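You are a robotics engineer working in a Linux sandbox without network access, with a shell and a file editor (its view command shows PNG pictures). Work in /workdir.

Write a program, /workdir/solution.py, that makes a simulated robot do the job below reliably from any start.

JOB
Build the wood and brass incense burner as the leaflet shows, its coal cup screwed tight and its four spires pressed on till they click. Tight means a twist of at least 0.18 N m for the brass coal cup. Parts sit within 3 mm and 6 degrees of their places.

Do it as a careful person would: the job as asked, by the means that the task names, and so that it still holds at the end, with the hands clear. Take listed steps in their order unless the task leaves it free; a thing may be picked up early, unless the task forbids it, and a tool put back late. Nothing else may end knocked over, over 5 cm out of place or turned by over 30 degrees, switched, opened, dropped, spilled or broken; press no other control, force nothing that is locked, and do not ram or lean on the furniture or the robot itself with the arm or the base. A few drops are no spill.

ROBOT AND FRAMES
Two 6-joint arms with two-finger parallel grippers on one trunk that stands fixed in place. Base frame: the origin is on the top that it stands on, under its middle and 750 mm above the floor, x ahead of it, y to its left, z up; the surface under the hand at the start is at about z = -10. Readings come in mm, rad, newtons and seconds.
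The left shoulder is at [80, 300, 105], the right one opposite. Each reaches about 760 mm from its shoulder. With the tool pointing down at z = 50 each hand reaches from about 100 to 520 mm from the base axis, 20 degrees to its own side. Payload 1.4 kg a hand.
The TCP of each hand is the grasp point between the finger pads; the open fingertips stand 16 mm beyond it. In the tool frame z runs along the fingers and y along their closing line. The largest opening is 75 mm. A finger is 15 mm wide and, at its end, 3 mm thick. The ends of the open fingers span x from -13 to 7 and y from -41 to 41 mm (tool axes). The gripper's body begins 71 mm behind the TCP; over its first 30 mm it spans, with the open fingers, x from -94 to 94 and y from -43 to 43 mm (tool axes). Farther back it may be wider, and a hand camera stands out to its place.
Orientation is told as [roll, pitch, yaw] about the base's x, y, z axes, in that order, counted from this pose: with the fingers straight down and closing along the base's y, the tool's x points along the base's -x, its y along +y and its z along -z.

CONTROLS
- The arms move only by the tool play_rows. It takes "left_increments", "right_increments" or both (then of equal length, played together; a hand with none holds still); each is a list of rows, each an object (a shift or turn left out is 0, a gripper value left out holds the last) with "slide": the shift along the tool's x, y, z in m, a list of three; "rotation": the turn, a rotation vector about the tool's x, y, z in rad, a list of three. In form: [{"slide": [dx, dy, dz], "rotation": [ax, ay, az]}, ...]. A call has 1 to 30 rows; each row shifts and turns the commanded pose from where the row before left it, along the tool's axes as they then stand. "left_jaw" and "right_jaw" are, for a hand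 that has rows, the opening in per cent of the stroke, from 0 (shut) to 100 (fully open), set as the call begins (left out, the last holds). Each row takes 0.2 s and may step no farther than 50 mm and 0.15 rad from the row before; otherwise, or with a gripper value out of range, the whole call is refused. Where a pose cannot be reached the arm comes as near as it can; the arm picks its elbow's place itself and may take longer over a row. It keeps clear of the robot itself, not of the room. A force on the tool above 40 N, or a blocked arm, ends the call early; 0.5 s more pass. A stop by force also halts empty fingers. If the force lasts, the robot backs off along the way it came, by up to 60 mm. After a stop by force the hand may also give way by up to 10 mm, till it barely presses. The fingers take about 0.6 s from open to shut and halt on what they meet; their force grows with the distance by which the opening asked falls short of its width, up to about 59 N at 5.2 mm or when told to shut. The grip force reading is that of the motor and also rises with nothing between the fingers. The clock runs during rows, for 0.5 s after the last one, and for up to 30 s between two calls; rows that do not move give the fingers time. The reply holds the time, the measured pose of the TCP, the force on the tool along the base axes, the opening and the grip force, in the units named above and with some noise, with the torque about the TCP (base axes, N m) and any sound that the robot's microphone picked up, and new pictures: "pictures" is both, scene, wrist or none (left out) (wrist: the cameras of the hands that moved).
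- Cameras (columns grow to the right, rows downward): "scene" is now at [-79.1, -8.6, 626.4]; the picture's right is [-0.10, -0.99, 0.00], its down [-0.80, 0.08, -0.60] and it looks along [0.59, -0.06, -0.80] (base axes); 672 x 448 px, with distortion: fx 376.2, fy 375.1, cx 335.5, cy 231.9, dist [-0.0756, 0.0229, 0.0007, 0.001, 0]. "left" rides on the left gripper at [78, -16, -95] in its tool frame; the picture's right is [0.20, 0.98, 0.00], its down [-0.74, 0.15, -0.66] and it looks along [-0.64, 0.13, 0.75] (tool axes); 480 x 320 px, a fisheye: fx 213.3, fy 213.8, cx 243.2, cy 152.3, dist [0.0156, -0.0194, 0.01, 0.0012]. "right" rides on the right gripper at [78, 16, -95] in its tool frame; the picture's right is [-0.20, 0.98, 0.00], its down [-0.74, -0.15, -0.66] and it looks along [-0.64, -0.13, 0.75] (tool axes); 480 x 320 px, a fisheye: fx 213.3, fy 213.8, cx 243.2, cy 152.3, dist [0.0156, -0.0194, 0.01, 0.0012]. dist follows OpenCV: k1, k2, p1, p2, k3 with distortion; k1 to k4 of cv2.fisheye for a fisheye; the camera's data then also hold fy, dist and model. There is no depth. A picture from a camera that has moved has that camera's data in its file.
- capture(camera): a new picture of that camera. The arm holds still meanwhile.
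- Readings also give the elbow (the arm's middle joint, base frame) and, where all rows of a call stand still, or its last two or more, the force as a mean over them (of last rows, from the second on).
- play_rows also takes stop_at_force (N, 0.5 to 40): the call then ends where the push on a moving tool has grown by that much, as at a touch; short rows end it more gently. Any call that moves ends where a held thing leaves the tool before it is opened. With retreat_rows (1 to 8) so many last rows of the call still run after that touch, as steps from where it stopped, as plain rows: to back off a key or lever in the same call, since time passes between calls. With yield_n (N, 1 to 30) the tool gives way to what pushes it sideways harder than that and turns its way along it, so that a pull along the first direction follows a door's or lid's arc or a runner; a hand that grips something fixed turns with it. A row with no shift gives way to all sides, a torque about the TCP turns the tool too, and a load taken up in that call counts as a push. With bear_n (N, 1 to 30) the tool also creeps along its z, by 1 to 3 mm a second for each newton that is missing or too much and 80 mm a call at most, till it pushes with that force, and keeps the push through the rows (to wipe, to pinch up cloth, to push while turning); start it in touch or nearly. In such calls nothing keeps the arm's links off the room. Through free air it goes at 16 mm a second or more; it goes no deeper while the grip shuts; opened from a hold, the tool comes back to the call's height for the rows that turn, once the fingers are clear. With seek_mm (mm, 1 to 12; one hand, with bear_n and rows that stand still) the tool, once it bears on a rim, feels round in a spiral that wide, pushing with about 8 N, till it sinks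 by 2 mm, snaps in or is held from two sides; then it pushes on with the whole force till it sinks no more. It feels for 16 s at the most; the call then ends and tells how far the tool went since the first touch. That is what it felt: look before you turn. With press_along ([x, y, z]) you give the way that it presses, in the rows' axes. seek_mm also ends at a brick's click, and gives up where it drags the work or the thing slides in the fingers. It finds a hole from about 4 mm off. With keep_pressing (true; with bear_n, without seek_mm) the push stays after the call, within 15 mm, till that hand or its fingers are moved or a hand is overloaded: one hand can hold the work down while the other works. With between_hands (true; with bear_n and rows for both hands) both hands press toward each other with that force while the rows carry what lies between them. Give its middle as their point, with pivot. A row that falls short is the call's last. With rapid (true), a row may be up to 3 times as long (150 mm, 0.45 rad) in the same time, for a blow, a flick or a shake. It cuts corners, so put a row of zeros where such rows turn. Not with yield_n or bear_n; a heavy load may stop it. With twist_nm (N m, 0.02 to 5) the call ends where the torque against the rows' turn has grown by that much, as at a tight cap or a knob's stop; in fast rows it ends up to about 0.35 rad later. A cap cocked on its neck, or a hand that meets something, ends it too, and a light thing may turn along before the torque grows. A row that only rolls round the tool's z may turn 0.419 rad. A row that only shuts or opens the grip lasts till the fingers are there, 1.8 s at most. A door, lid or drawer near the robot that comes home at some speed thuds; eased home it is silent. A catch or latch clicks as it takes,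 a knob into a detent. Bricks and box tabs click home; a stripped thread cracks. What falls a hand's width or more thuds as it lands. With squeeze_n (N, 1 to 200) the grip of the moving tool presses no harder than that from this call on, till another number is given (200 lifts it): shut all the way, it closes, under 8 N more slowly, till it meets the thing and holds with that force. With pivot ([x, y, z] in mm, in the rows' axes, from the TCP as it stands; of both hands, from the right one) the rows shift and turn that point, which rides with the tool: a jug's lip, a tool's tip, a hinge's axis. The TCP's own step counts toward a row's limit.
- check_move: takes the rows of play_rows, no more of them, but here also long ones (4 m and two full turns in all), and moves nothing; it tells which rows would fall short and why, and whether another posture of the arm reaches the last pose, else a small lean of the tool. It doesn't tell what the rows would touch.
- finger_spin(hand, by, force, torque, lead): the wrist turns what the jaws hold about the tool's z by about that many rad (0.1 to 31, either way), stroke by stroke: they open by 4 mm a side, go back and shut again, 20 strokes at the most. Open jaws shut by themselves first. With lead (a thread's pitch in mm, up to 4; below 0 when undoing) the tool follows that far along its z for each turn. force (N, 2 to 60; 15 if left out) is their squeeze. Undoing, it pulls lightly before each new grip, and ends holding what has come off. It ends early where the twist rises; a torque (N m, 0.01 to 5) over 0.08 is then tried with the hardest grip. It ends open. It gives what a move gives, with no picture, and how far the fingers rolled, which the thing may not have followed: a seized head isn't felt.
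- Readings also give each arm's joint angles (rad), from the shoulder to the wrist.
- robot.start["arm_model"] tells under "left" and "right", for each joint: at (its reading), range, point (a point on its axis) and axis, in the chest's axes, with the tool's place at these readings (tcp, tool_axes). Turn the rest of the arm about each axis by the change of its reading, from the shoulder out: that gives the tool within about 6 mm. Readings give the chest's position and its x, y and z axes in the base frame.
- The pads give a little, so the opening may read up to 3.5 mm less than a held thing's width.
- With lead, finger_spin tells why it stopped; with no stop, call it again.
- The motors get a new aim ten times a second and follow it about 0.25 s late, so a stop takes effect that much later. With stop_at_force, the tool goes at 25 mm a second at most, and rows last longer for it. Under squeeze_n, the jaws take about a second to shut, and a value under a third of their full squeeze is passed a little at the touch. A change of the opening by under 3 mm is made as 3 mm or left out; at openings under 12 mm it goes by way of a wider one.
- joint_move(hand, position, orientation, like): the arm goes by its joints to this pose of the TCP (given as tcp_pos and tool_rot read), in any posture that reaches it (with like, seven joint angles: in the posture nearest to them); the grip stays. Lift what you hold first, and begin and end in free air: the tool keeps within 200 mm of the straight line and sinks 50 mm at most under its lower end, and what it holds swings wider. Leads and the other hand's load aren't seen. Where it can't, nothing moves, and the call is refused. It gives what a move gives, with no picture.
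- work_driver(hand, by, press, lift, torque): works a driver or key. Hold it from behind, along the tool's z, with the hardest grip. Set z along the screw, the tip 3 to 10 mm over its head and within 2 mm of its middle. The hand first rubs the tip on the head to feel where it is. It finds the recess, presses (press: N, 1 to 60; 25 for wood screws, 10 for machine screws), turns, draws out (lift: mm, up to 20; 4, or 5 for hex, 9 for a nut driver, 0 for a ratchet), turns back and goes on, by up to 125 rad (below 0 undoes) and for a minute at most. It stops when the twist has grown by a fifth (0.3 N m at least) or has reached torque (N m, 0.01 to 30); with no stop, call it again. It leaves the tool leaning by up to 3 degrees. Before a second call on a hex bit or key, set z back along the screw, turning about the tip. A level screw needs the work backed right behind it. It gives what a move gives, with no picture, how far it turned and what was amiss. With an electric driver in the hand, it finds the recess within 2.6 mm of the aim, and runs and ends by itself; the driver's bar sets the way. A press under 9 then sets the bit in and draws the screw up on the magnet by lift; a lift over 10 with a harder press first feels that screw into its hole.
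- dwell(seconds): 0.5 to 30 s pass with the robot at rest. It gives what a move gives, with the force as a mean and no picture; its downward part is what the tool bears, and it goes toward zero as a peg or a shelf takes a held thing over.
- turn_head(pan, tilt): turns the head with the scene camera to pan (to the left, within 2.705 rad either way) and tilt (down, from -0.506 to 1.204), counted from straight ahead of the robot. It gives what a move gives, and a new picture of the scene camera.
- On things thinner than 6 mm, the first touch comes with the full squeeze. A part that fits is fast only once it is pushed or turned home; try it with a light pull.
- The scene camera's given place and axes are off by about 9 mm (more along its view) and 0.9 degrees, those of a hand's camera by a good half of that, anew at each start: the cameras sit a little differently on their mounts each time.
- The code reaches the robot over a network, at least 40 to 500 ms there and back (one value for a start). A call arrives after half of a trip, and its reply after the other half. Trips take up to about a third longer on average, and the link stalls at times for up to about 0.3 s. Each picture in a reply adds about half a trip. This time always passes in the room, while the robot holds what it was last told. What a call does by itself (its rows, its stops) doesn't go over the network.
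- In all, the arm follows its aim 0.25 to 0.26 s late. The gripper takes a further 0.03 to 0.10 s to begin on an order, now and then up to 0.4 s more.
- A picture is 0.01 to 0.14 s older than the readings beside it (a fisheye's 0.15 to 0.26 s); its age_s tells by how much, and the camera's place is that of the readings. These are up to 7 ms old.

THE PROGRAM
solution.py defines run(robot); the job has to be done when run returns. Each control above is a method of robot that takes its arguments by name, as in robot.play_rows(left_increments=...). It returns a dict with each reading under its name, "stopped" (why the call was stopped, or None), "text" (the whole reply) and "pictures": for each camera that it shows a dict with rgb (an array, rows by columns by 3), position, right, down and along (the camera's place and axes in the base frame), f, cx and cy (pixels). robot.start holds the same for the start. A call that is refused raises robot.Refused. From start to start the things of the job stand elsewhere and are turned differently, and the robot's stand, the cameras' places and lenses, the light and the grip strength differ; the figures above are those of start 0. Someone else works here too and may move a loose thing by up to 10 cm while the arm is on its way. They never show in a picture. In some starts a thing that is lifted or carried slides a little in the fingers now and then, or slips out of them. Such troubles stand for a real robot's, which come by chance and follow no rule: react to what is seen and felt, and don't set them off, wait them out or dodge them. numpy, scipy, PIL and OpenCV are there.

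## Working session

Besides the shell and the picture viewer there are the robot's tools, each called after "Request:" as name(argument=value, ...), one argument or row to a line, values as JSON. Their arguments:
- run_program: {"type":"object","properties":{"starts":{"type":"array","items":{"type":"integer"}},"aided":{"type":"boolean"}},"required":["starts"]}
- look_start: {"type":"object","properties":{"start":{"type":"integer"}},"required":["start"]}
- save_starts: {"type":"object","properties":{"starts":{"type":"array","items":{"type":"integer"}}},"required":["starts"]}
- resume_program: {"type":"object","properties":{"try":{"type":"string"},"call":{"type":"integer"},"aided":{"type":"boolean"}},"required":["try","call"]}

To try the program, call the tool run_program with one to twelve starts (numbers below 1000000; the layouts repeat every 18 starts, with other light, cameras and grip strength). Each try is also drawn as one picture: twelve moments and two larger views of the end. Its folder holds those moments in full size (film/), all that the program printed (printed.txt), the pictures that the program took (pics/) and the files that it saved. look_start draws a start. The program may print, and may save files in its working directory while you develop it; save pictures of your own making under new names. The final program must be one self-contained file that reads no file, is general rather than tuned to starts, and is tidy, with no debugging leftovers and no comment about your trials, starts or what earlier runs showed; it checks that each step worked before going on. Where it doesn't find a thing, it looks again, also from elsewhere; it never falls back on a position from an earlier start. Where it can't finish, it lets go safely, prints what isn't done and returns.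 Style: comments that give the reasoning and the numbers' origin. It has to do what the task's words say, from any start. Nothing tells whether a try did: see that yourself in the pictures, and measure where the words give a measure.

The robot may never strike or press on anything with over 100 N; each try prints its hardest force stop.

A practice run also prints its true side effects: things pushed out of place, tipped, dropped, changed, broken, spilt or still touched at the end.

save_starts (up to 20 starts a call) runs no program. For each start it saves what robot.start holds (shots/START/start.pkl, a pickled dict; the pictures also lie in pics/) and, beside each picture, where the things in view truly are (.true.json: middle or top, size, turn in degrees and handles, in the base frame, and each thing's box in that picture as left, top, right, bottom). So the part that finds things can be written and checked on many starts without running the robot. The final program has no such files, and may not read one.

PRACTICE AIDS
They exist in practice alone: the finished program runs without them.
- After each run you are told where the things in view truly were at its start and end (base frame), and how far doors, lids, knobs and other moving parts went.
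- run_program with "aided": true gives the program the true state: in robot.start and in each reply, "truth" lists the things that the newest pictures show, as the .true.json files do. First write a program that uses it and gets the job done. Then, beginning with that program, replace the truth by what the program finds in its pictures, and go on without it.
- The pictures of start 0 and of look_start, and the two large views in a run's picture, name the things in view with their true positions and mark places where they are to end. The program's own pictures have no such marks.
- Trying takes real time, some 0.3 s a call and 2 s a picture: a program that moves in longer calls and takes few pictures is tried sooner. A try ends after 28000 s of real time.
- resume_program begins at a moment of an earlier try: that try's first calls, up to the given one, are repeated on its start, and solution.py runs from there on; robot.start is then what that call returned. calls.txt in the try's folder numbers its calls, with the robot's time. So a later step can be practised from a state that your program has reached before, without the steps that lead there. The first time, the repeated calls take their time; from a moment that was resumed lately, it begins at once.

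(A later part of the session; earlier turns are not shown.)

View /workdir/v/m0.png

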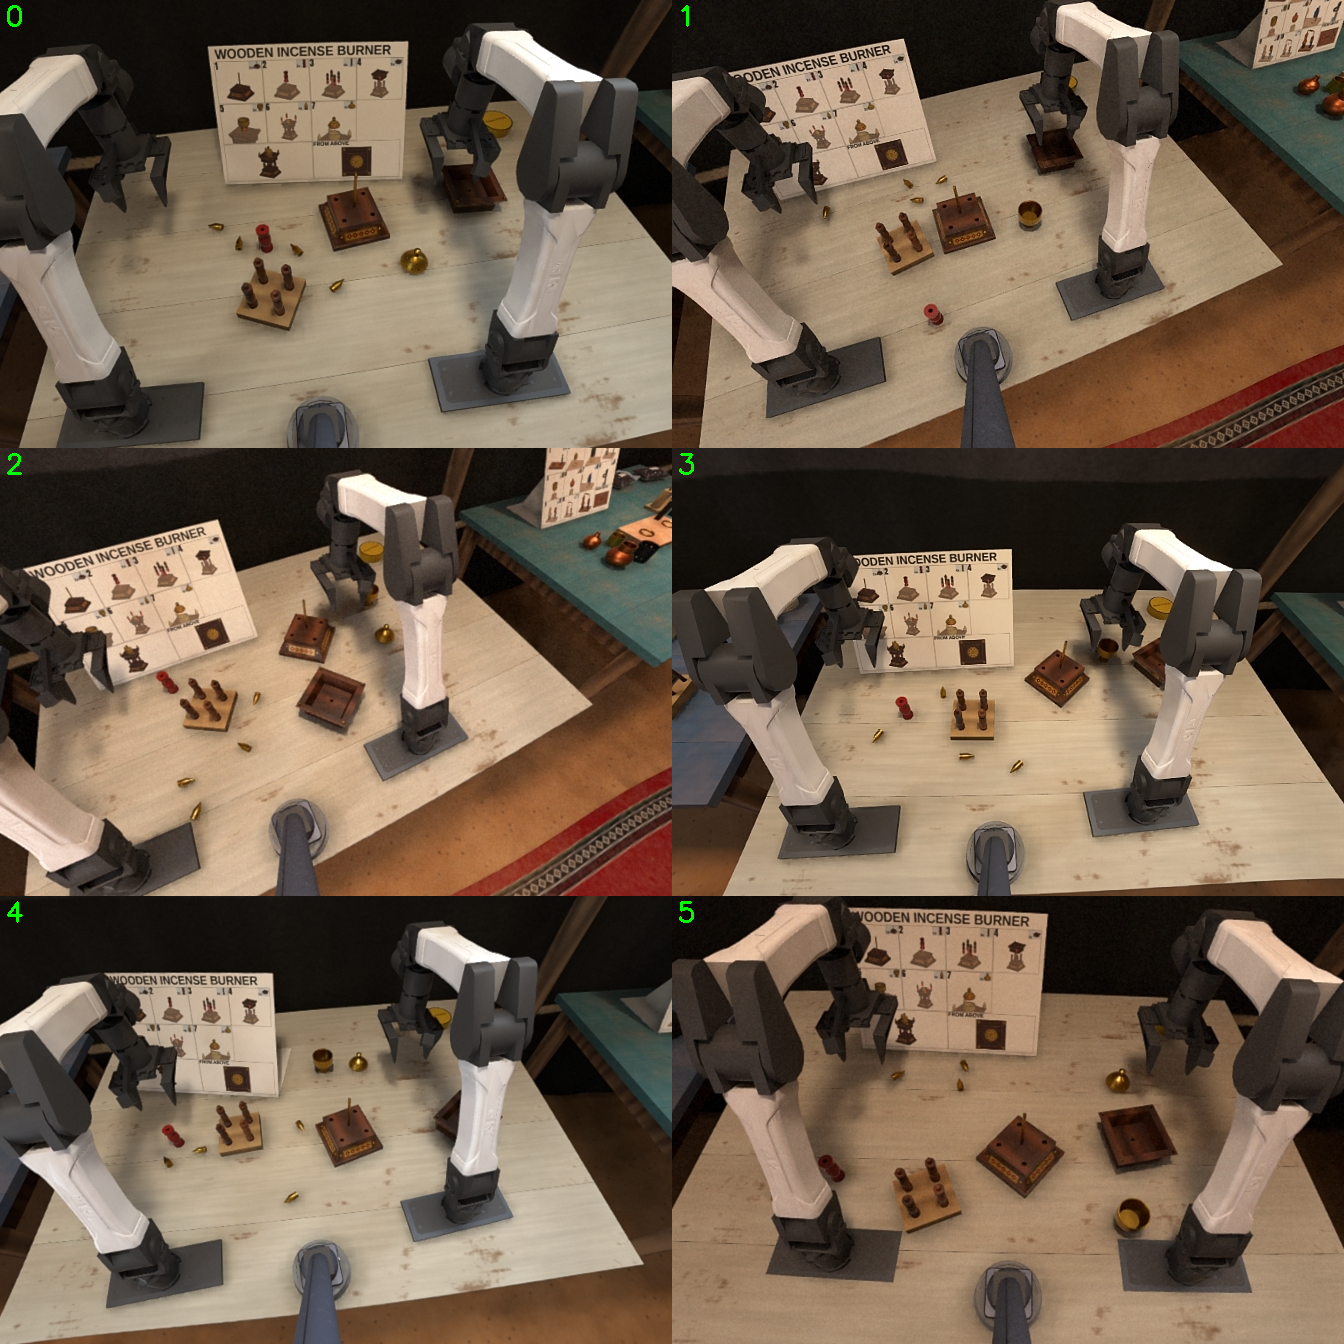

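View /workdir/v/m1.png

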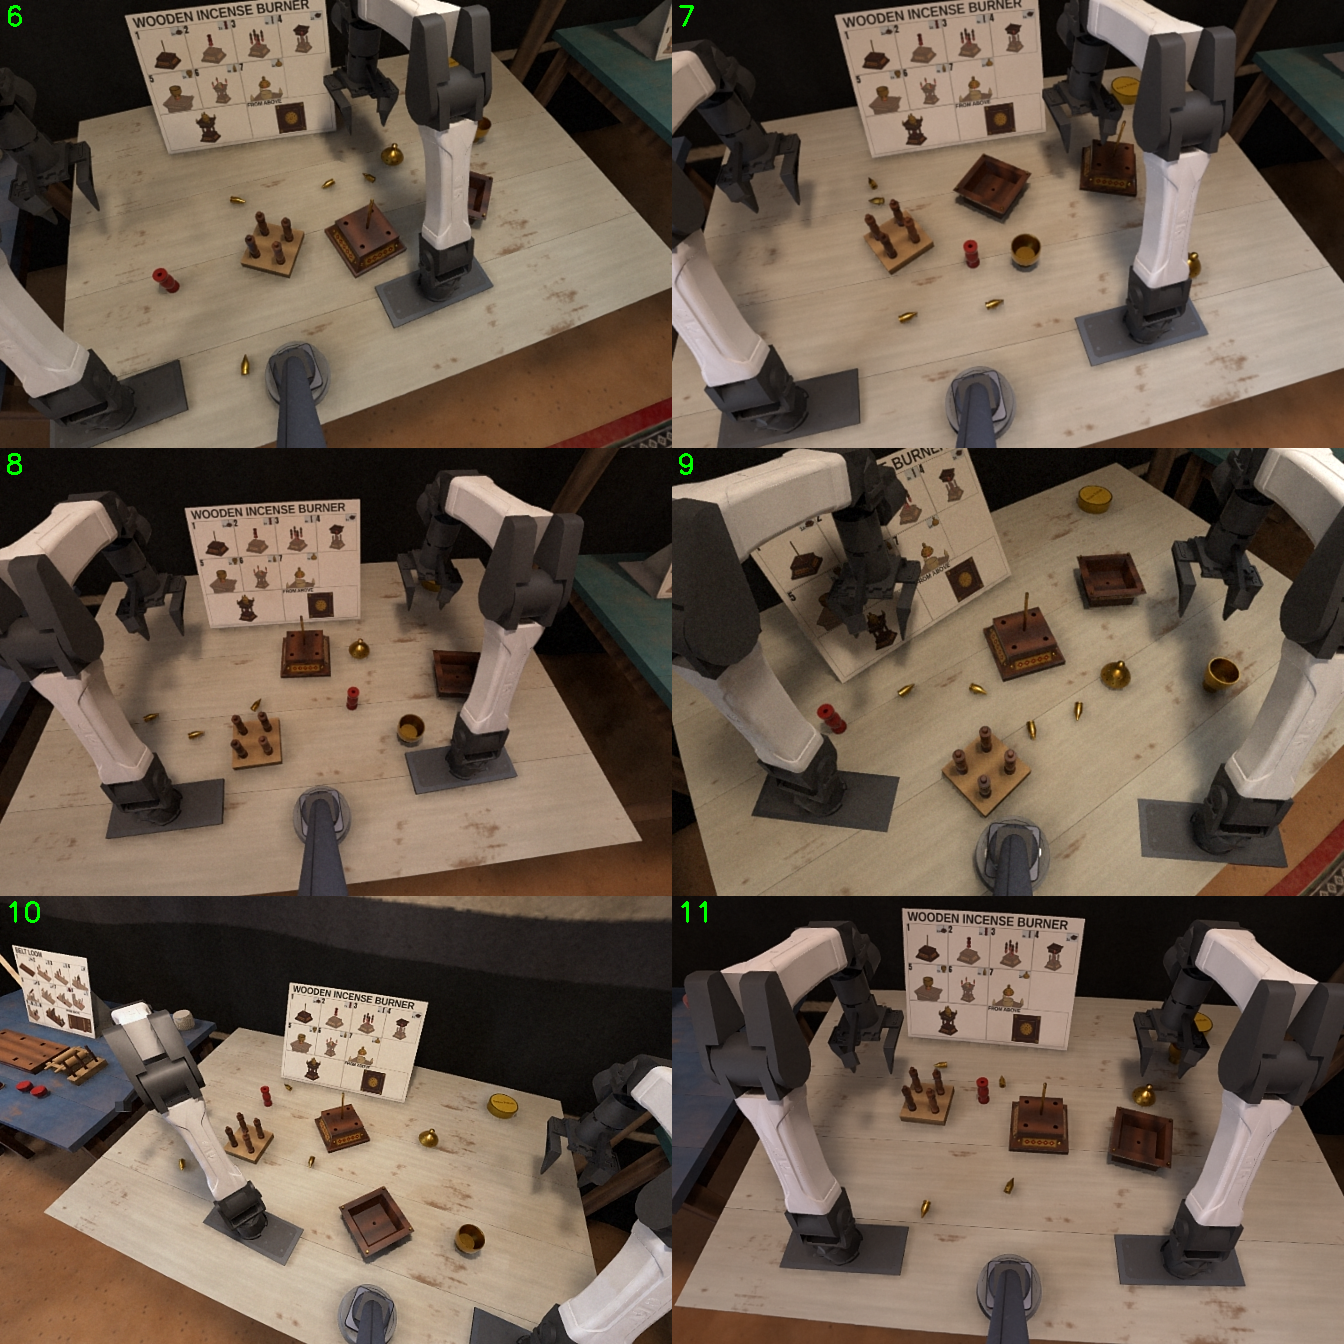

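View /workdir/v/m2.png

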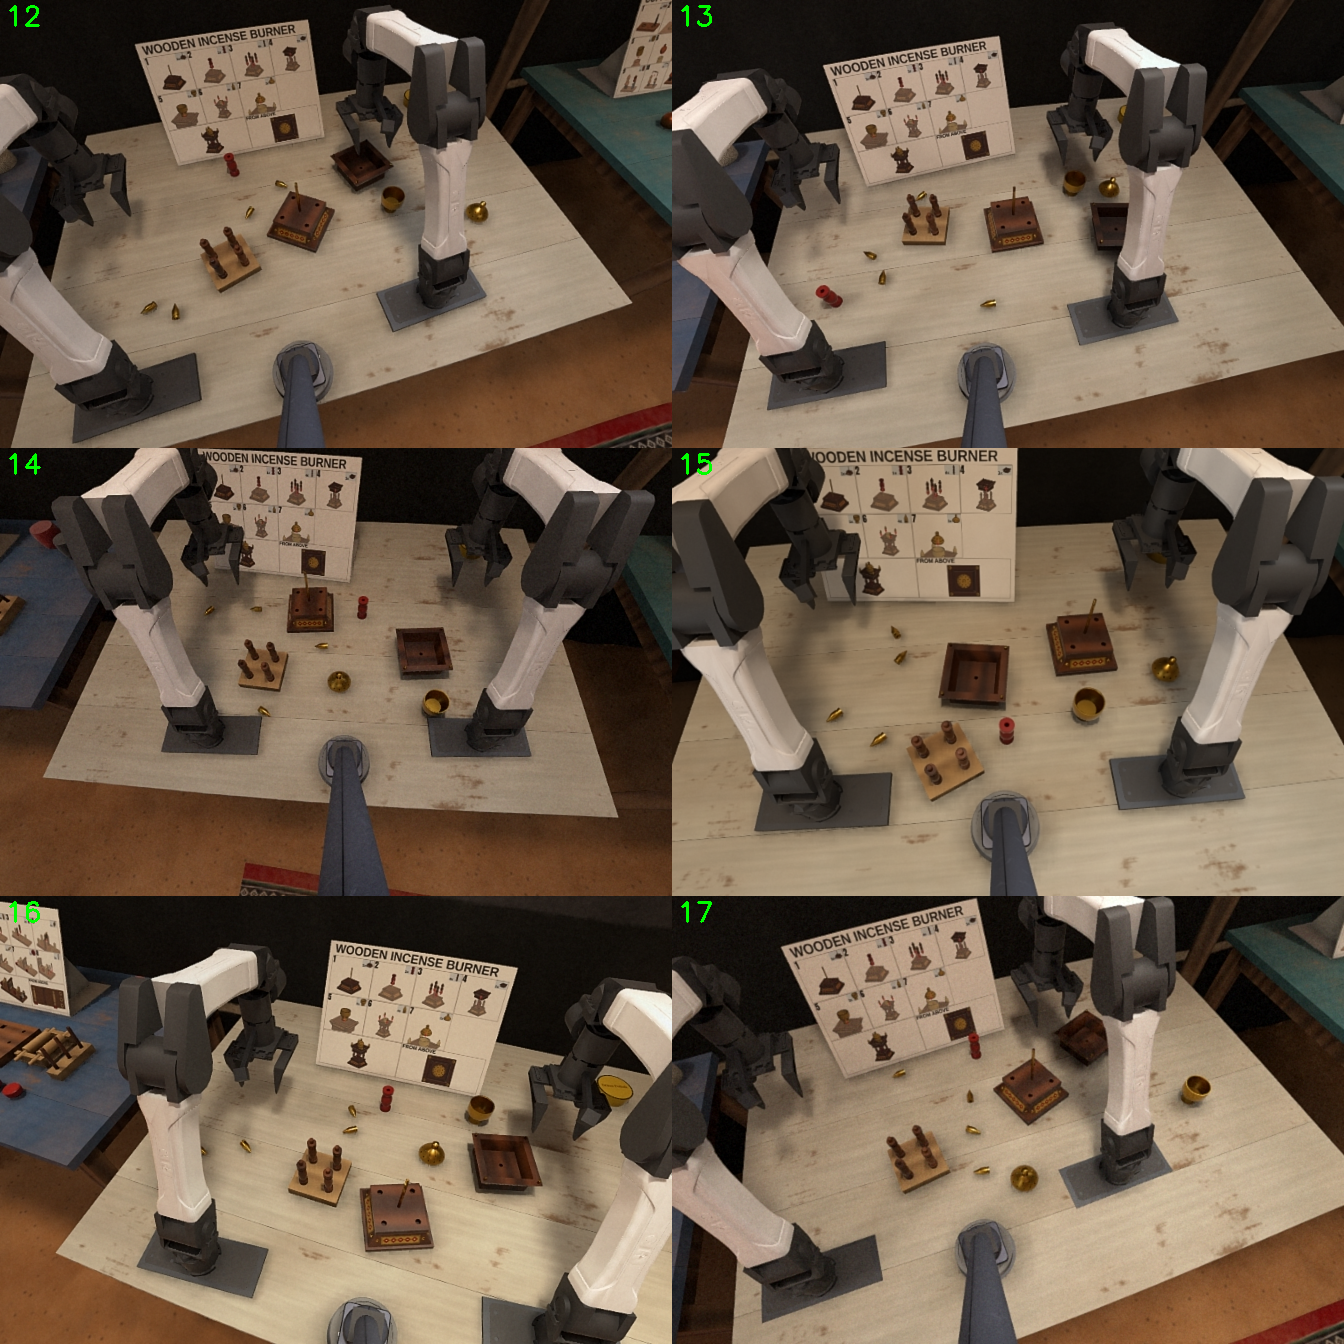

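```bash
cd /workdir; cat > dev/lib0.py <<'E'
import numpy as np, cv2, pickle, time
from scipy.spatial.transform import Rotation as Rot
DOWN=np.diag([-1.,1.,-1.])
def rv(v): return Rot.from_rotvec(np.asarray(v,float)).as_matrix()
def vr(R): return Rot.from_matrix(R).as_rotvec()
def pose(p,R):
    T=np.eye(4);T[:3,:3]=R;T[:3,3]=p;return T
def rpy(r): return Rot.from_euler('xyz',r).as_matrix()@DOWN
def read(r,h): return pose(r[h+'_tcp_pos'],rpy(r[h+'_tool_rot']))
class B:
    def __init__(s,robot):
        s.robot=robot;s.r=robot.start;s.cmd={h:read(s.r,h) for h in('left','right')};s.log=[('start',robot.start,dict(s.cmd))]
    def rows(s,A,Bb,step=40,ang=0.13):
        d=Bb[:3,3]-A[:3,3];w=vr(A[:3,:3].T@Bb[:3,:3])
        n=int(max(1,np.ceil(np.linalg.norm(d)/step),np.ceil(np.linalg.norm(w)/ang)))
        out=[];R=A[:3,:3]
        for i in range(n):
            out.append(dict(slide=(R.T@d/n/1000).tolist(),rotation=(w/n).tolist()));R=R@rv(w/n)
        return out
    def go(s,h,T,jaw=None,pics='none',tag='',step=40,still=2,**kw):
        rows=s.rows(s.cmd[h],T,step)+[{}]*still
        while rows:
            a={h+'_increments':rows[:30]};rows=rows[30:]
            if jaw is not None:a[h+'_jaw']=jaw
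            if not rows and pics!='none':a['pictures']=pics
            s.r=s.robot.play_rows(**a,**kw)
        s.cmd[h]=T
        M=read(s.r,h)
        print(tag,h,'t',s.r['time_s'],'cmd',T[:3,3].round(1),'err',(M[:3,3]-T[:3,3]).round(1),np.degrees(vr(M[:3,:3]@T[:3,:3].T)).round(1),'F',s.r[h+'_wrist_force'],s.r[h+'_grip_width'],s.r['stopped'])
        s.log.append((tag,s.r,dict(s.cmd)))
        return s.r
    def save(s): pickle.dump(s.log,open('log.pkl','wb'))
E
cat > dev/e1.py <<'E'
def run(robot):
    import os,sys
    print(os.getcwd(),sys.version,[m for m in dir(robot) if not m.startswith('_')])
    b=B(robot)
    print(robot.start.keys())
    for h,ys in (('left',(110,10)),('right',(-180,-80))):
        home=b.cmd[h].copy()
        b.go(h,pose([400,home[1,3],260],rpy([0,-0.9,0])))
        for y in ys:
            for x,z in ((560,235),(530,175)):
                r=b.go(h,pose([x,y,z+25],rpy([0,-0.8,0])),pics='wrist',tag='leaf')
            b.go(h,pose([450,y,290],rpy([0,-0.9,0])))
        b.go(h,pose([400,home[1,3],260],rpy([0,-0.9,0])),pics='both')
    print(r['text'])
    print(r.get('truth'))
    b.save()
E
cat dev/lib0.py dev/e1.py > solution.py
```

```text
(no output)
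```

Request:
run_program(
  starts=[0],
  aided=true,
)

```text
start 0: the program ran to its end; ended at 32 s after 16 calls; force stops 0; side effects: none; picture: runs/002_start0/film.png
truly, at the start (base frame, mm): incense burner foot middle [413.0, -102.0, 66.0], turned -170.0 degrees; turned pillar middle [277.0, 87.0, 42.0], turned -111.0 degrees; turned pillar middle [258.0, 39.0, 42.0], turned -111.0 degrees; turned pillar middle [229.0, 106.0, 42.0], turned -111.0 degrees; turned pillar middle [210.0, 58.0, 42.0], turned -111.0 degrees; red middle spindle middle [366.0, 84.0, 22.0], turned -139.0 degrees; incense burner head middle [461.0, -376.0, 18.0], turned 179.0 degrees; pierced brass dome middle [296.0, -210.0, 15.0], turned -116.0 degrees; brass coal cup middle [469.0, -571.0, 17.0], turned -158.0 degrees; brass corner spire middle [430.0, 195.0, -2.0], turned 36.0 degrees; brass corner spire middle [381.0, 141.0, -2.0], turned -1.0 degrees; brass corner spire middle [352.0, 25.0, -2.0], turned 36.0 degrees; brass corner spire middle [261.0, -52.0, -2.0], turned -51.0 degrees; pillar holder middle [244.0, 73.0, 0.0], turned -111.0 degrees; leaflet middle [639.0, -33.0, 123.0], turned -94.0 degrees; tin of brass polish middle [703.0, -534.0, 4.0], turned -75.0 degrees
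truly, at the end (base frame, mm): incense burner foot middle [413.0, -102.0, 66.0], turned -170.0 degrees; turned pillar middle [277.0, 87.0, 42.0], turned -111.0 degrees; turned pillar middle [258.0, 39.0, 42.0], turned -111.0 degrees; turned pillar middle [229.0, 106.0, 42.0], turned -111.0 degrees; turned pillar middle [210.0, 58.0, 42.0], turned -111.0 degrees; red middle spindle middle [366.0, 84.0, 22.0], turned -139.0 degrees; incense burner head middle [461.0, -376.0, 18.0], turned 179.0 degrees; pierced brass dome middle [296.0, -210.0, 15.0], turned -116.0 degrees; brass coal cup middle [469.0, -571.0, 17.0], turned -158.0 degrees; brass corner spire middle [430.0, 195.0, -2.0], turned 36.0 degrees; brass corner spire middle [381.0, 141.0, -2.0], turned -1.0 degrees; brass corner spire middle [352.0, 25.0, -2.0], turned 36.0 degrees; brass corner spire middle [261.0, -52.0, -2.0], turned -51.0 degrees; pillar holder middle [244.0, 73.0, 0.0], turned -111.0 degrees; leaflet middle [639.0, -33.0, 123.0], turned -94.0 degrees
4, -0.794, 0.016]
right_wrist_force: [-1.7, -1.4, -3.2]
right_mean force: [1.34, 0.3, -0.3]
right_wrist_torque: [0.02, -0.02, 0.01]
right_grip_width: 75.0
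right_grasp_force: 0.1
right_joint angles: [0.513, 0.412, 0.0, 1.204, 0.803, 1.932, 0.367]
right_elbow: [168.7, -237.8, 346.9]
right joints allow a turn about the tool's z of: [1.571, -2.443]
chest position: [-0.0, -0.1, 105.1]
chest axes: [[1.0, 0.0, 0.0], [0.0, 1.0, 0.0], [0.0, 0.0, 1.0]]
head pan, tilt: [-0.105, 0.932]
[{'name': 'incense burner foot', 'centre': [413.0, -102.0, 66.0], 'size': [124.0, 124.0, 151.0], 'yaw': -170.0, 'tilt': 0, 'foot_top_z': [-10.0, 141.0]}, {'name': 'turned pillar', 'centre': [277.0, 87.0, 42.0], 'size': [18.0, 18.0, 86.0], 'yaw': -111.0, 'tilt': 0, 'foot_top_z': [-1.0, 85.0]}, {'name': 'turned pillar', 'centre': [258.0, 39.0, 42.0], 'size': [18.0, 18.0, 86.0], 'yaw': -111.0, 'tilt': 0, 'foot_top_z': [-1.0, 85.0]}, {'name': 'turned pillar', 'centre': [229.0, 106.0, 42.0], 'size': [18.0, 18.0, 86.0], 'yaw': -111.0, 'tilt': 0, 'foot_top_z': [-1.0, 85.0]}, {'name': 'turned pillar', 'centre': [210.0, 58.0, 42.0], 'size': [18.0, 18.0, 86.0], 'yaw': -111.0, 'tilt': 0, 'foot_top_z': [-1.0, 85.0]}, {'name': 'red middle spindle', 'centre': [366.0, 84.0, 22.0], 'size': [26.0, 26.0, 64.0], 'yaw': -139.0, 'tilt': 0, 'foot_top_z': [-10.0, 54.0]}, {'name': 'incense burner head', 'centre': [461.0, -376.0, 18.0], 'size': [120.0, 120.0, 56.0], 'yaw': 179.0, 'tilt': 0, 'foot_top_z': [-10.0, 46.0]}, {'name': 'pierced brass dome', 'centre': [296.0, -210.0, 15.0], 'size': [56.0, 56.0, 50.0], 'yaw': -116.0, 'tilt': 0, 'foot_top_z': [-10.0, 40.0]}, {'name': 'brass corner spire', 'centre': [430.0, 195.0, -2.0], 'size': [15.0, 15.0, 33.0], 'yaw': 36.0, 'tilt': 90, 'foot_top_z': [-10.0, 5.0]}, {'name': 'brass corner spire', 'centre': [381.0, 141.0, -2.0], 'size': [15.0, 15.0, 33.0], 'yaw': -1.0, 'tilt': 90, 'foot_top_z': [-10.0, 5.0]}, {'name': 'brass corner spire',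 'centre': [352.0, 25.0, -2.0], 'size': [15.0, 15.0, 33.0], 'yaw': 36.0, 'tilt': 90, 'foot_top_z': [-10.0, 5.0]}, {'name': 'brass corner spire', 'centre': [261.0, -52.0, -2.0], 'size': [15.0, 15.0, 33.0], 'yaw': -51.0, 'tilt': 90, 'foot_top_z': [-10.0, 5.0]}, {'name': 'leaflet', 'centre': [639.0, -33.0, 123.0], 'size': [420.0, 193.0, 265.0], 'yaw': -94.0, 'tilt': 0, 'foot_top_z': [-10.0, 256.0]}, {'name': 'pillar holder', 'centre': [244.0, 73.0, 0.0], 'size': [100.0, 100.0, 20.0], 'yaw': -111.0, 'tilt': 0, 'foot_top_z': [-10.0, 10.0]}]
```

```bash
cd /workdir; ls runs/002_start0 runs/002_start0/*/; cut -c1-400 runs/002_start0/printed.txt | head -50; head -5 runs/002_start0/calls.txt | cut -c1-300
```

```text
runs/002_start0:
calls.txt
film
film.png
log.pkl
pics
printed.txt
solution.py

runs/002_start0/film/:
00_0s.png
01_6s.png
02_6s.png
03_13s.png
04_16s.png
05_16s.png
06_22s.png
07_22s.png
08_27s.png
09_32s.png
10_32s.png
11_32s.png

runs/002_start0/pics/:
000_left.json
000_left.png
000_right.json
000_right.png
000_scene.json
000_scene.png
002_left.json
002_left.png
003_left.json
003_left.png
006_left.json
006_left.png
007_left.json
007_left.png
010_left.json
010_left.png
010_scene.json
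010_scene.png
012_right.json
012_right.png
013_right.json
013_right.png
016_right.json
016_right.png
017_right.json
017_right.png
020_right.json
020_right.png
020_scene.json
020_scene.png
/workdir/runs/002_start0 3.13.15 (main, Aug  5 2026, 12:25:43) [GCC 15.3.0] ['Refused', 'start']
dict_keys(['stopped', 'text', 'time_s', 'left_tcp_pos', 'left_tool_rot', 'left_wrist_force', 'left_wrist_torque', 'left_grip_width', 'left_grasp_force', 'left_joint angles', 'left_elbow', 'right_tcp_pos', 'right_tool_rot', 'right_wrist_force', 'right_wrist_torque', 'right_grip_width', 'right_grasp_force', 'right_joint angles', 'right_elbow', 'chest position', 'chest axes', 'head pan, tilt', 'truth
 left t 2.6 cmd [400. 296. 260.] err [-0.5  0.8 -0.4] [-0.2  0.2  0.2] F [1.3, -0.6, 1.2] 75.0 None
leaf left t 4.8 cmd [560. 110. 260.] err [-6.6  7.6  4.2] [-0.3 -0.8 -0. ] F [-2.9, 2.1, -1.2] 75.0 None
leaf left t 6.4 cmd [530. 110. 200.] err [-4.3  7.8 -2.4] [ 0.1 -0.1  0. ] F [1.8, -0.9, 1.4] 75.0 None
 left t 8.3 cmd [450. 110. 290.] err [-5.   6.2 -5.6] [ 0.2  0.2 -0.4] F [1.8, -0.2, 0.1] 75.0 None
leaf left t 9.7 cmd [560.  10. 260.] err [-44.   41.9   7.7] [ 0.2 -2.5  0.1] F [-1.0, 1.0, 0.1] 75.0 None
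leaf left t 11.2 cmd [530.  10. 200.] err [-40.7  39.2   3.7] [ 0.3 -1.7 -0.1] F [1.3, -1.0, 0.4] 75.0 None
 left t 13.2 cmd [450.  10. 290.] err [-43.6  41.1   2.5] [-0.1 -1.9  0. ] F [0.2, -0.6, 1.1] 75.0 None
 left t 15.8 cmd [400. 296. 260.] err [-43.4  44.1   4.2] [-0.2 -2.3  0.2] F [0.8, -0.5, 0.2] 75.0 None
 right t 18.6 cmd [ 400.  -296.2  260. ] err [-0.5  0.5  0.6] [ 0.  -0.1  0.1] F [-1.5, 0.3, 1.0] 75.0 None
leaf right t 20.7 cmd [ 560. -180.  260.] err [-0.5 -2.6  6.1] [ 0.  -0.9 -0.1] F [-1.7, -0.2, -0.3] 75.0 None
leaf right t 22.2 cmd [ 530. -180.  200.] err [ 0.  -3.2 -7.1] [-0.3  0.9  0.2] F [-1.2, -0.6, -1.5] 75.0 None
 right t 24.2 cmd [ 450. -180.  290.] err [ 0.8 -1.  -1.9] [0.1 0.3 0.1] F [1.0, 0.1, 0.0] 75.0 None
leaf right t 25.8 cmd [560. -80. 260.] err [-20.5 -12.   11.6] [ 0.4 -1.9  0.2] F [-2.0, -1.0, 0.3] 75.0 None
leaf right t 27.4 cmd [530. -80. 200.] err [-14.6 -13.9  -7.3] [-0.6  0.3  0.3] F [-1.7, -1.4, -3.2] 75.0 None
 right t 29.3 cmd [450. -80. 290.] err [-16.3 -15.8  -0.4] [-0.3 -0.7  0.4] F [-0.4, 0.1, -1.1] 75.0 None
 right t 31.6 cmd [ 400.  -296.2  260. ] err [-17.  -17.2   2.6] [-0.2 -0.9 -0.3] F [0.3, 0.7, 0.2] 75.0 None
time_s: 27.4
left_tcp_pos: [356.7, 340.1, 264.2]
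left_tool_rot: [-0.005, -0.941, 0.007]
left_wrist_force: [0.0, 0.3, 0.2]
left_mean force: [0.44, -0.18, 1.07]
left_wrist_torque: [0.03, 0.04, -0.01]
left_grip_width: 75.0
left_grasp_force: 0.1
left_joint angles: [-0.209, -0.464, 0.0, 1.866, 0.81, 1.403, -0.12]
left_elbow: [-35.8, 280.1, 341.2]
right_tcp_pos: [515.4, -93.9, 192.7]
right_tool_rot: [-0.014, -0.794, 0.016]
right_wrist_force: [-1.7, -1.4, -3.2]
right_mean force: [1.34, 0.3, -0.3]
right_wrist_torque: [0.02, -0.02, 0.01]
right_grip_width: 75.0
right_grasp_force: 0.1
right_joint angles: [0.513, 0.412, 0.0, 1.204, 0.803, 1.932, 0.367]
right_elbow: [168.7, -237.8, 346.9]
right joints allow a turn about the tool's z of: [1.571, -2.443]
chest position: [-0.0, -0.1, 105.1]
chest axes: [[1.0, 0.0, 0.0], [0.0, 1.0, 0.0], [0.0, 0.0, 1.0]]
head pan, tilt: [-0.105, 0.932]
[{'name': 'incense burner foot', 'centre': [413.0, -102.0, 66.0], 'size': [124.0, 124.0, 151.0], 'yaw': -170.0, 'tilt': 0, 'foot_top_z': [-10.0, 141.0]}, {'name': 'turned pillar', 'centre': [277.0, 87.0, 42.0], 'size': [18.0, 18.0, 86.0], 'yaw': -111.0, 'tilt': 0, 'foot_top_z': [-1.0, 85.0]}, {'name': 'turned pillar', 'centre': [258.0, 39.0, 42.0], 'size': [18.0, 18.0, 86.0], 'yaw': -111.0, 'tilt'
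1 2.6 s play_rows
2 4.8 s play_rows
3 6.4 s play_rows
4 8.3 s play_rows
5 9.7 s play_rows
```

View /workdir/runs/002_start0/film.png

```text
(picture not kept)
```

```bash
cd /workdir; python3 -c "
import pickle,cv2,numpy as np
L=pickle.load(open('runs/002_start0/log.pkl','rb'))
for i in (2,5,13): print(L[i][1]['text']);print([k for k in L[i][1]]);print()
ims=[cv2.resize(cv2.imread(f'runs/002_start0/pics/{n}.png')[::-1,::-1],None,fx=1.5,fy=1.5,interpolation=cv2.INTER_CUBIC) for n in ('003_left','007_left','013_right','017_right')]
cv2.imwrite('v/a.png',np.vstack([np.hstack(ims[:2]),np.hstack(ims[2:])]))
"
```

```text
time_s: 4.8
left_tcp_pos: [553.4, 117.6, 264.2]
left_tool_rot: [-0.007, -0.814, 0.005]
left_wrist_force: [-2.9, 2.1, -1.2]
left_wrist_torque: [-0.05, -0.07, -0.05]
left_grip_width: 75.0
left_grasp_force: 0.1
left_joint angles: [0.424, 0.756, 0.0, 0.335, 1.285, 1.871, 0.304]
left_elbow: [243.2, 217.1, 296.8]
left hand out of reach, approached as far as the arm can: row 7 (row 7: the arm can't take that pose from this posture; short by 10.0 mm and 0.0 rad)
right_tcp_pos: [398.0, -296.1, 126.5]
right_tool_rot: [0.005, 0.03, 0.0]
right_wrist_force: [-0.2, -0.3, -0.6]
right_wrist_torque: [-0.04, -0.01, -0.02]
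right_grip_width: 75.0
right_grasp_force: 0.1
right_joint angles: [0.007, 0.464, 0.0, 1.251, 1.456, 1.566, 0.007]
right_elbow: [198.1, -299.1, 341.0]
left joints allow a turn about the tool's z of: [0.0, -0.175]
chest position: [-0.0, -0.1, 105.1]
chest axes: [[1.0, 0.0, 0.0], [0.0, 1.0, 0.0], [0.0, 0.0, 1.0]]
head pan, tilt: [-0.105, 0.932]
['stopped', 'text', 'time_s', 'left_tcp_pos', 'left_tool_rot', 'left_wrist_force', 'left_wrist_torque', 'left_grip_width', 'left_grasp_force', 'left_joint angles', 'left_elbow', 'left hand out of reach, approached as far as the arm can', 'right_tcp_pos', 'right_tool_rot', 'right_wrist_force', 'right_wrist_torque', 'right_grip_width', 'right_grasp_force', 'right_joint angles', 'right_elbow', "left joints allow a turn about the tool's z of", 'chest position', 'chest axes', 'head pan, tilt', 'truth', 'pictures']

time_s: 9.7
left_tcp_pos: [516.0, 51.9, 267.7]
left_tool_rot: [0.005, -0.843, -0.002]
left_wrist_force: [-1.0, 1.0, 0.1]
left_wrist_torque: [-0.01, -0.04, -0.02]
left_grip_width: 75.0
left_grasp_force: 0.0
left_joint angles: [0.604, 0.744, 0.0, 0.347, 1.307, 2.012, 0.429]
left_elbow: [223.9, 187.1, 299.2]
left hand out of reach, approached as far as the arm can: row 3 (row 3: the arm can't take that pose from this posture; short by 14.0 mm and 0.017 rad)
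right_tcp_pos: [398.0, -296.0, 126.5]
right_tool_rot: [0.005, 0.03, 0.0]
right_wrist_force: [0.6, 0.7, -0.8]
right_wrist_torque: [-0.01, -0.03, 0.01]
right_grip_width: 75.0
right_grasp_force: 0.1
right_joint angles: [0.009, 0.464, 0.0, 1.251, 1.456, 1.566, 0.007]
right_elbow: [198.1, -299.1, 341.0]
left joints allow a turn about the tool's z of: [0.0, -0.175]
chest position: [-0.0, -0.1, 105.1]
chest axes: [[1.0, 0.0, 0.0], [0.0, 1.0, 0.0], [0.0, 0.0, 1.0]]
head pan, tilt: [-0.105, 0.932]
['stopped', 'text', 'time_s', 'left_tcp_pos', 'left_tool_rot', 'left_wrist_force', 'left_wrist_torque', 'left_grip_width', 'left_grasp_force', 'left_joint angles', 'left_elbow', 'left hand out of reach, approached as far as the arm can', 'right_tcp_pos', 'right_tool_rot', 'right_wrist_force', 'right_wrist_torque', 'right_grip_width', 'right_grasp_force', 'right_joint angles', 'right_elbow', "left joints allow a turn about the tool's z of", 'chest position', 'chest axes', 'head pan, tilt', 'truth', 'pictures']

time_s: 25.8
left_tcp_pos: [356.7, 339.7, 264.2]
left_tool_rot: [-0.004, -0.941, 0.007]
left_wrist_force: [-0.4, 0.3, 0.5]
left_wrist_torque: [-0.01, -0.03, 0.0]
left_grip_width: 75.0
left_grasp_force: 0.0
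left_joint angles: [-0.208, -0.464, 0.0, 1.866, 0.81, 1.405, -0.119]
left_elbow: [-35.8, 280.1, 341.2]
right_tcp_pos: [539.5, -92.0, 271.6]
right_tool_rot: [0.009, -0.834, -0.003]
right_wrist_force: [-2.0, -1.0, 0.3]
right_wrist_torque: [0.04, -0.01, 0.05]
right_grip_width: 75.0
right_grasp_force: 0.1
right_joint angles: [0.492, 0.757, 0.0, 0.304, 1.307, 1.922, 0.347]
right_elbow: [238.1, -204.9, 296.8]
right hand out of reach, approached as far as the arm can: row 4 (row 4: the arm can't take that pose from this posture; short by 25.0 mm and 0.017 rad)
right joints allow a turn about the tool's z of: [0.175, 0.0]
chest position: [-0.0, -0.1, 105.1]
chest axes: [[1.0, 0.0, 0.0], [0.0, 1.0, 0.0], [0.0, 0.0, 1.0]]
head pan, tilt: [-0.105, 0.932]
['stopped', 'text', 'time_s', 'left_tcp_pos', 'left_tool_rot', 'left_wrist_force', 'left_wrist_torque', 'left_grip_width', 'left_grasp_force', 'left_joint angles', 'left_elbow', 'right_tcp_pos', 'right_tool_rot', 'right_wrist_force', 'right_wrist_torque', 'right_grip_width', 'right_grasp_force', 'right_joint angles', 'right_elbow', 'right hand out of reach, approached as far as the arm can', "right joints allow a turn about the tool's z of", 'chest position', 'chest axes', 'head pan, tilt', 'truth', 'pictures']
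```

View /workdir/v/a.png

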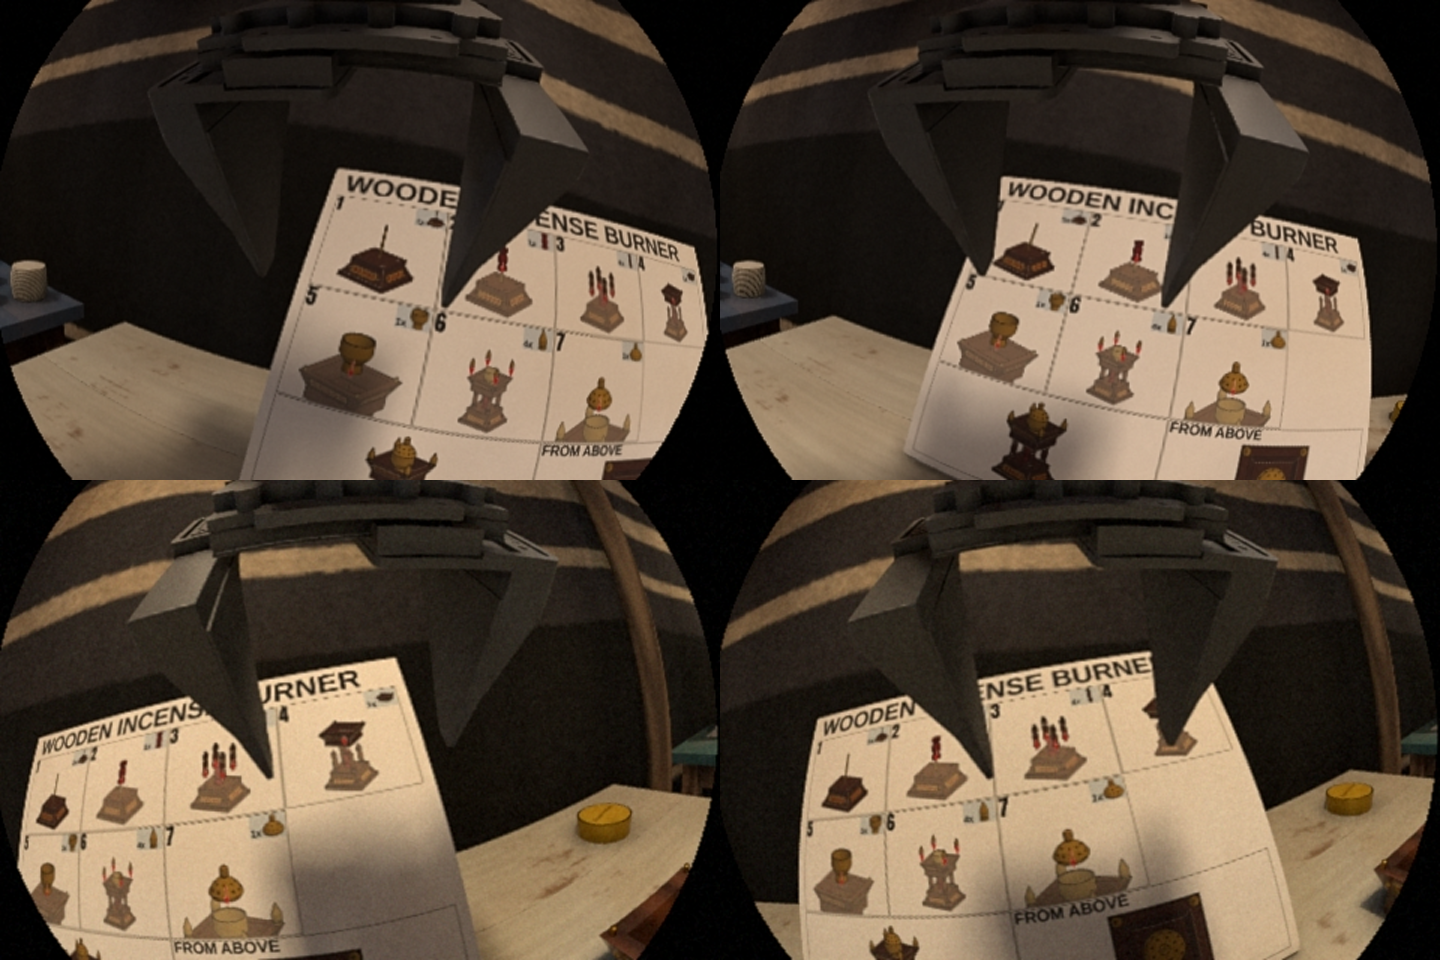

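```bash
cd /workdir; cat > dev/k.py <<'E'
exec(open('dev/lib0.py').read())
np.set_printoptions(precision=3,suppress=True,linewidth=150)
for s in (0,1,5,10):
    st=pickle.load(open(f'shots/{s}/start.pkl','rb'))
    print(s,st['chest position'],st['left_tcp_pos'],st['right_tcp_pos'],st['head pan, tilt'])
    for h in ('left','right'):
        m=st['arm_model'][h]
        P=np.array(m['point']);A=np.array(m['axis']);tcp=np.array(m['tcp']);R=np.array(m['tool_axes']).T
        q=np.array([0,0,0,np.pi/2,np.pi/2,np.pi/2,0])
        for j in range(7):
            if j==2: continue
            M=rv(A[j]/np.linalg.norm(A[j])*(q[j]-m['at'][j]))
            P[j+1:]=(P[j+1:]-P[j])@M.T+P[j];A[j+1:]=A[j+1:]@M.T;tcp=M@(tcp-P[j])+P[j];R=M@R
        if s==0: print(h,np.hstack([P,A]),tcp,R,sep='\n')
        else: print(tcp)
        c=st['pictures'][h];T=read(st,h)
        C=pose(c['position'],np.array([c['right'],c['down'],c['along']]).T)
        X=np.linalg.inv(T)@C
        print(X[:3,3],X[:3,2],c['f'],c['fy'],c['cx'],c['cy'],c['dist'])
for s in range(18):
    st=pickle.load(open(f'shots/{s}/start.pkl','rb'));c=st['pictures']['scene']
    print(s,c['position'],c['f'],c['dist'],st['head pan, tilt'],st['left_tcp_pos'],st['right_tcp_pos'],st['pictures']['left']['f'])
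E
python3 dev/k.py
```

```text
0 [-0.0, -0.1, 105.1] [398.2, 296.0, 123.9] [398.0, -296.2, 126.5] [-0.105, 0.932]
left
[[ 60.    300.    -40.9     0.      0.     -1.   ]
 [ 80.001 299.94    0.      0.      1.      0.   ]
 [ 80.001 299.94    0.      0.      0.      0.   ]
 [ 80.027 299.947 264.053   0.      1.     -0.   ]
 [324.964 300.002 324.064   0.      1.      0.   ]
 [364.542 299.968 249.984   1.     -0.     -0.   ]
 [324.988 300.052 214.746   0.      0.      1.   ]]
[281.011 300.027  83.704]
[[-1. -0. -0.]
 [-0.  1. -0.]
 [ 0. -0. -1.]]
[ 77.695 -14.657 -93.865] [-0.644  0.132  0.753] 213.3 213.8 243.2 152.3 [ 0.016 -0.019  0.01   0.001]
right
[[  60.    -300.     -40.9      0.       0.       1.   ]
 [  80.001 -299.947    0.       0.       1.       0.   ]
 [  80.001 -299.947    0.       0.       0.       0.   ]
 [  79.985 -300.008  264.036    0.       1.       0.   ]
 [ 325.031 -299.948  323.975    0.       1.       0.   ]
 [ 364.465 -300.022  249.973   -1.       0.       0.   ]
 [ 324.958 -300.01   214.727   -0.      -0.      -1.   ]]
[ 280.993 -299.984   83.712]
[[-1.  0. -0.]
 [ 0.  1. -0.]
 [ 0. -0. -1.]]
[ 76.806  14.778 -95.514] [-0.642 -0.135  0.754] 213.3 213.8 243.2 152.3 [ 0.016 -0.019  0.01   0.001]
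1 [0.1, -0.1, 104.9] [396.8, 296.4, 111.9] [398.1, -296.1, 118.6] [-0.321, 1.059]
[280.997 300.011  83.76 ]
[ 77.683 -14.77  -93.966] [-0.644  0.133  0.753] 213.3 213.8 243.2 152.3 [ 0.016 -0.019  0.01   0.001]
[ 280.998 -300.014   83.685]
[ 78.781  15.11  -94.298] [-0.644 -0.133  0.754] 213.3 213.8 243.2 152.3 [ 0.016 -0.019  0.01   0.001]
5 [-0.1, 0.1, 105.0] [397.8, 296.5, 126.2] [397.9, -296.1, 123.6] [0.023, 0.993]
[280.978 299.976  83.679]
[ 77.729 -14.618 -93.968] [-0.643  0.131  0.755] 213.3 213.8 243.2 152.3 [ 0.016 -0.019  0.01   0.001]
[ 280.989 -300.061   83.739]
[ 77.331  14.969 -95.546] [-0.643 -0.135  0.753] 213.3 213.8 243.2 152.3 [ 0.016 -0.019  0.01   0.001]
10 [-0.1, 0.1, 105.1] [188.4, 630.8, 110.5] [398.5, -295.7, 118.3] [0.422, 0.871]
[280.975 300.026  83.706]
[ 77.838 -14.822 -93.727] [-0.643  0.134  0.754] 213.3 213.8 243.2 152.3 [ 0.016 -0.019  0.01   0.001]
[ 281.021 -299.951   83.69 ]
[ 77.1    14.77  -95.607] [-0.642 -0.133  0.755] 213.3 213.8 243.2 152.3 [ 0.016 -0.019  0.01   0.001]
0 [-79.1  -8.6 626.4] 376.2 [-0.076  0.023  0.001  0.001  0.   ] [-0.105, 0.932] [398.2, 296.0, 123.9] [398.0, -296.2, 126.5] 213.3
1 [-91.6 -22.9 616.7] 311.3 [-0.076  0.023  0.001  0.001  0.   ] [-0.321, 1.059] [396.8, 296.4, 111.9] [398.1, -296.1, 118.6] 213.3
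2 [-89.5 -31.9 621.8] 301.4 [-0.076  0.023  0.001  0.001  0.   ] [-0.424, 0.99] [396.6, 296.6, 112.3] [397.8, -296.6, 118.8] 213.3
3 [-78.7  -6.5 626.7] 299.0 [-0.076  0.023  0.001  0.001  0.   ] [-0.08, 0.929] [394.8, 296.6, 114.2] [396.9, -296.1, 120.6] 213.3
4 [-84.7 -16.3 621.5] 304.6 [-0.076  0.023  0.001  0.001  0.   ] [-0.213, 0.993] [396.6, 296.5, 112.0] [398.9, -295.8, 118.6] 213.3
5 [-83.    1.8 621.5] 358.3 [-0.076  0.023  0.001  0.001  0.   ] [0.023, 0.993] [397.8, 296.5, 126.2] [397.9, -296.1, 123.6] 213.3
6 [-91.5 -28.2 618.4] 346.9 [-0.076  0.023  0.001  0.001  0.   ] [-0.391, 1.035] [398.9, 296.3, 111.7] [398.9, -296.0, 118.4] 213.3
7 [-85.3 -18.7 621.4] 372.1 [-0.076  0.023  0.001  0.001  0.   ] [-0.246, 0.995] [399.2, 296.4, 108.3] [398.2, -296.7, 118.7] 213.3
8 [-84.7  -9.8 620.4] 300.8 [-0.076  0.023  0.001  0.001  0.   ] [-0.129, 1.007] [397.1, 296.5, 131.3] [397.7, -296.7, 129.0] 213.3
9 [-85.    6.1 619.6] 386.4 [-0.076  0.023  0.001  0.001  0.   ] [0.082, 1.019] [301.7, 242.3, 115.1] [398.0, -296.5, 118.2] 213.3
10 [-82.1  34.9 631.5] 284.4 [-0.076  0.023  0.001  0.001  0.   ] [0.422, 0.871] [188.4, 630.8, 110.5] [398.5, -295.7, 118.3] 213.3
11 [-83.1   2.9 621.4] 345.8 [-0.076  0.023  0.001  0.001  0.   ] [0.037, 0.995] [391.6, 296.2, 114.1] [399.0, -295.8, 118.4] 213.3
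12 [-88.9 -24.6 619.7] 309.7 [-0.076  0.023  0.001  0.001  0.   ] [-0.333, 1.018] [397.3, 296.3, 109.5] [398.3, -296.3, 115.8] 213.3
13 [-84.6 -15.9 621.5] 310.8 [-0.076  0.023  0.001  0.001  0.   ] [-0.208, 0.993] [395.6, 296.0, 112.6] [398.4, -296.0, 118.5] 213.3
14 [-93.3   0.8 611.9] 284.7 [-0.076  0.023  0.001  0.001  0.   ] [0.012, 1.127] [397.1, 295.9, 127.3] [397.9, -296.7, 123.5] 213.3
15 [-87.2  -4.3 617.3] 371.8 [-0.076  0.023  0.001  0.001  0.   ] [-0.059, 1.049] [397.0, 296.0, 111.4] [397.8, -296.4, 118.6] 213.3
16 [-78.6  18.1 628.9] 353.3 [-0.076  0.023  0.001  0.001  0.   ] [0.22, 0.901] [397.2, 296.3, 105.0] [398.3, -296.1, 115.3] 213.3
17 [-92.7 -24.4 616.2] 328.2 [-0.076  0.023  0.001  0.001  0.   ] [-0.347, 1.066] [396.3, 296.3, 116.6] [398.2, -296.2, 118.4] 213.3
```

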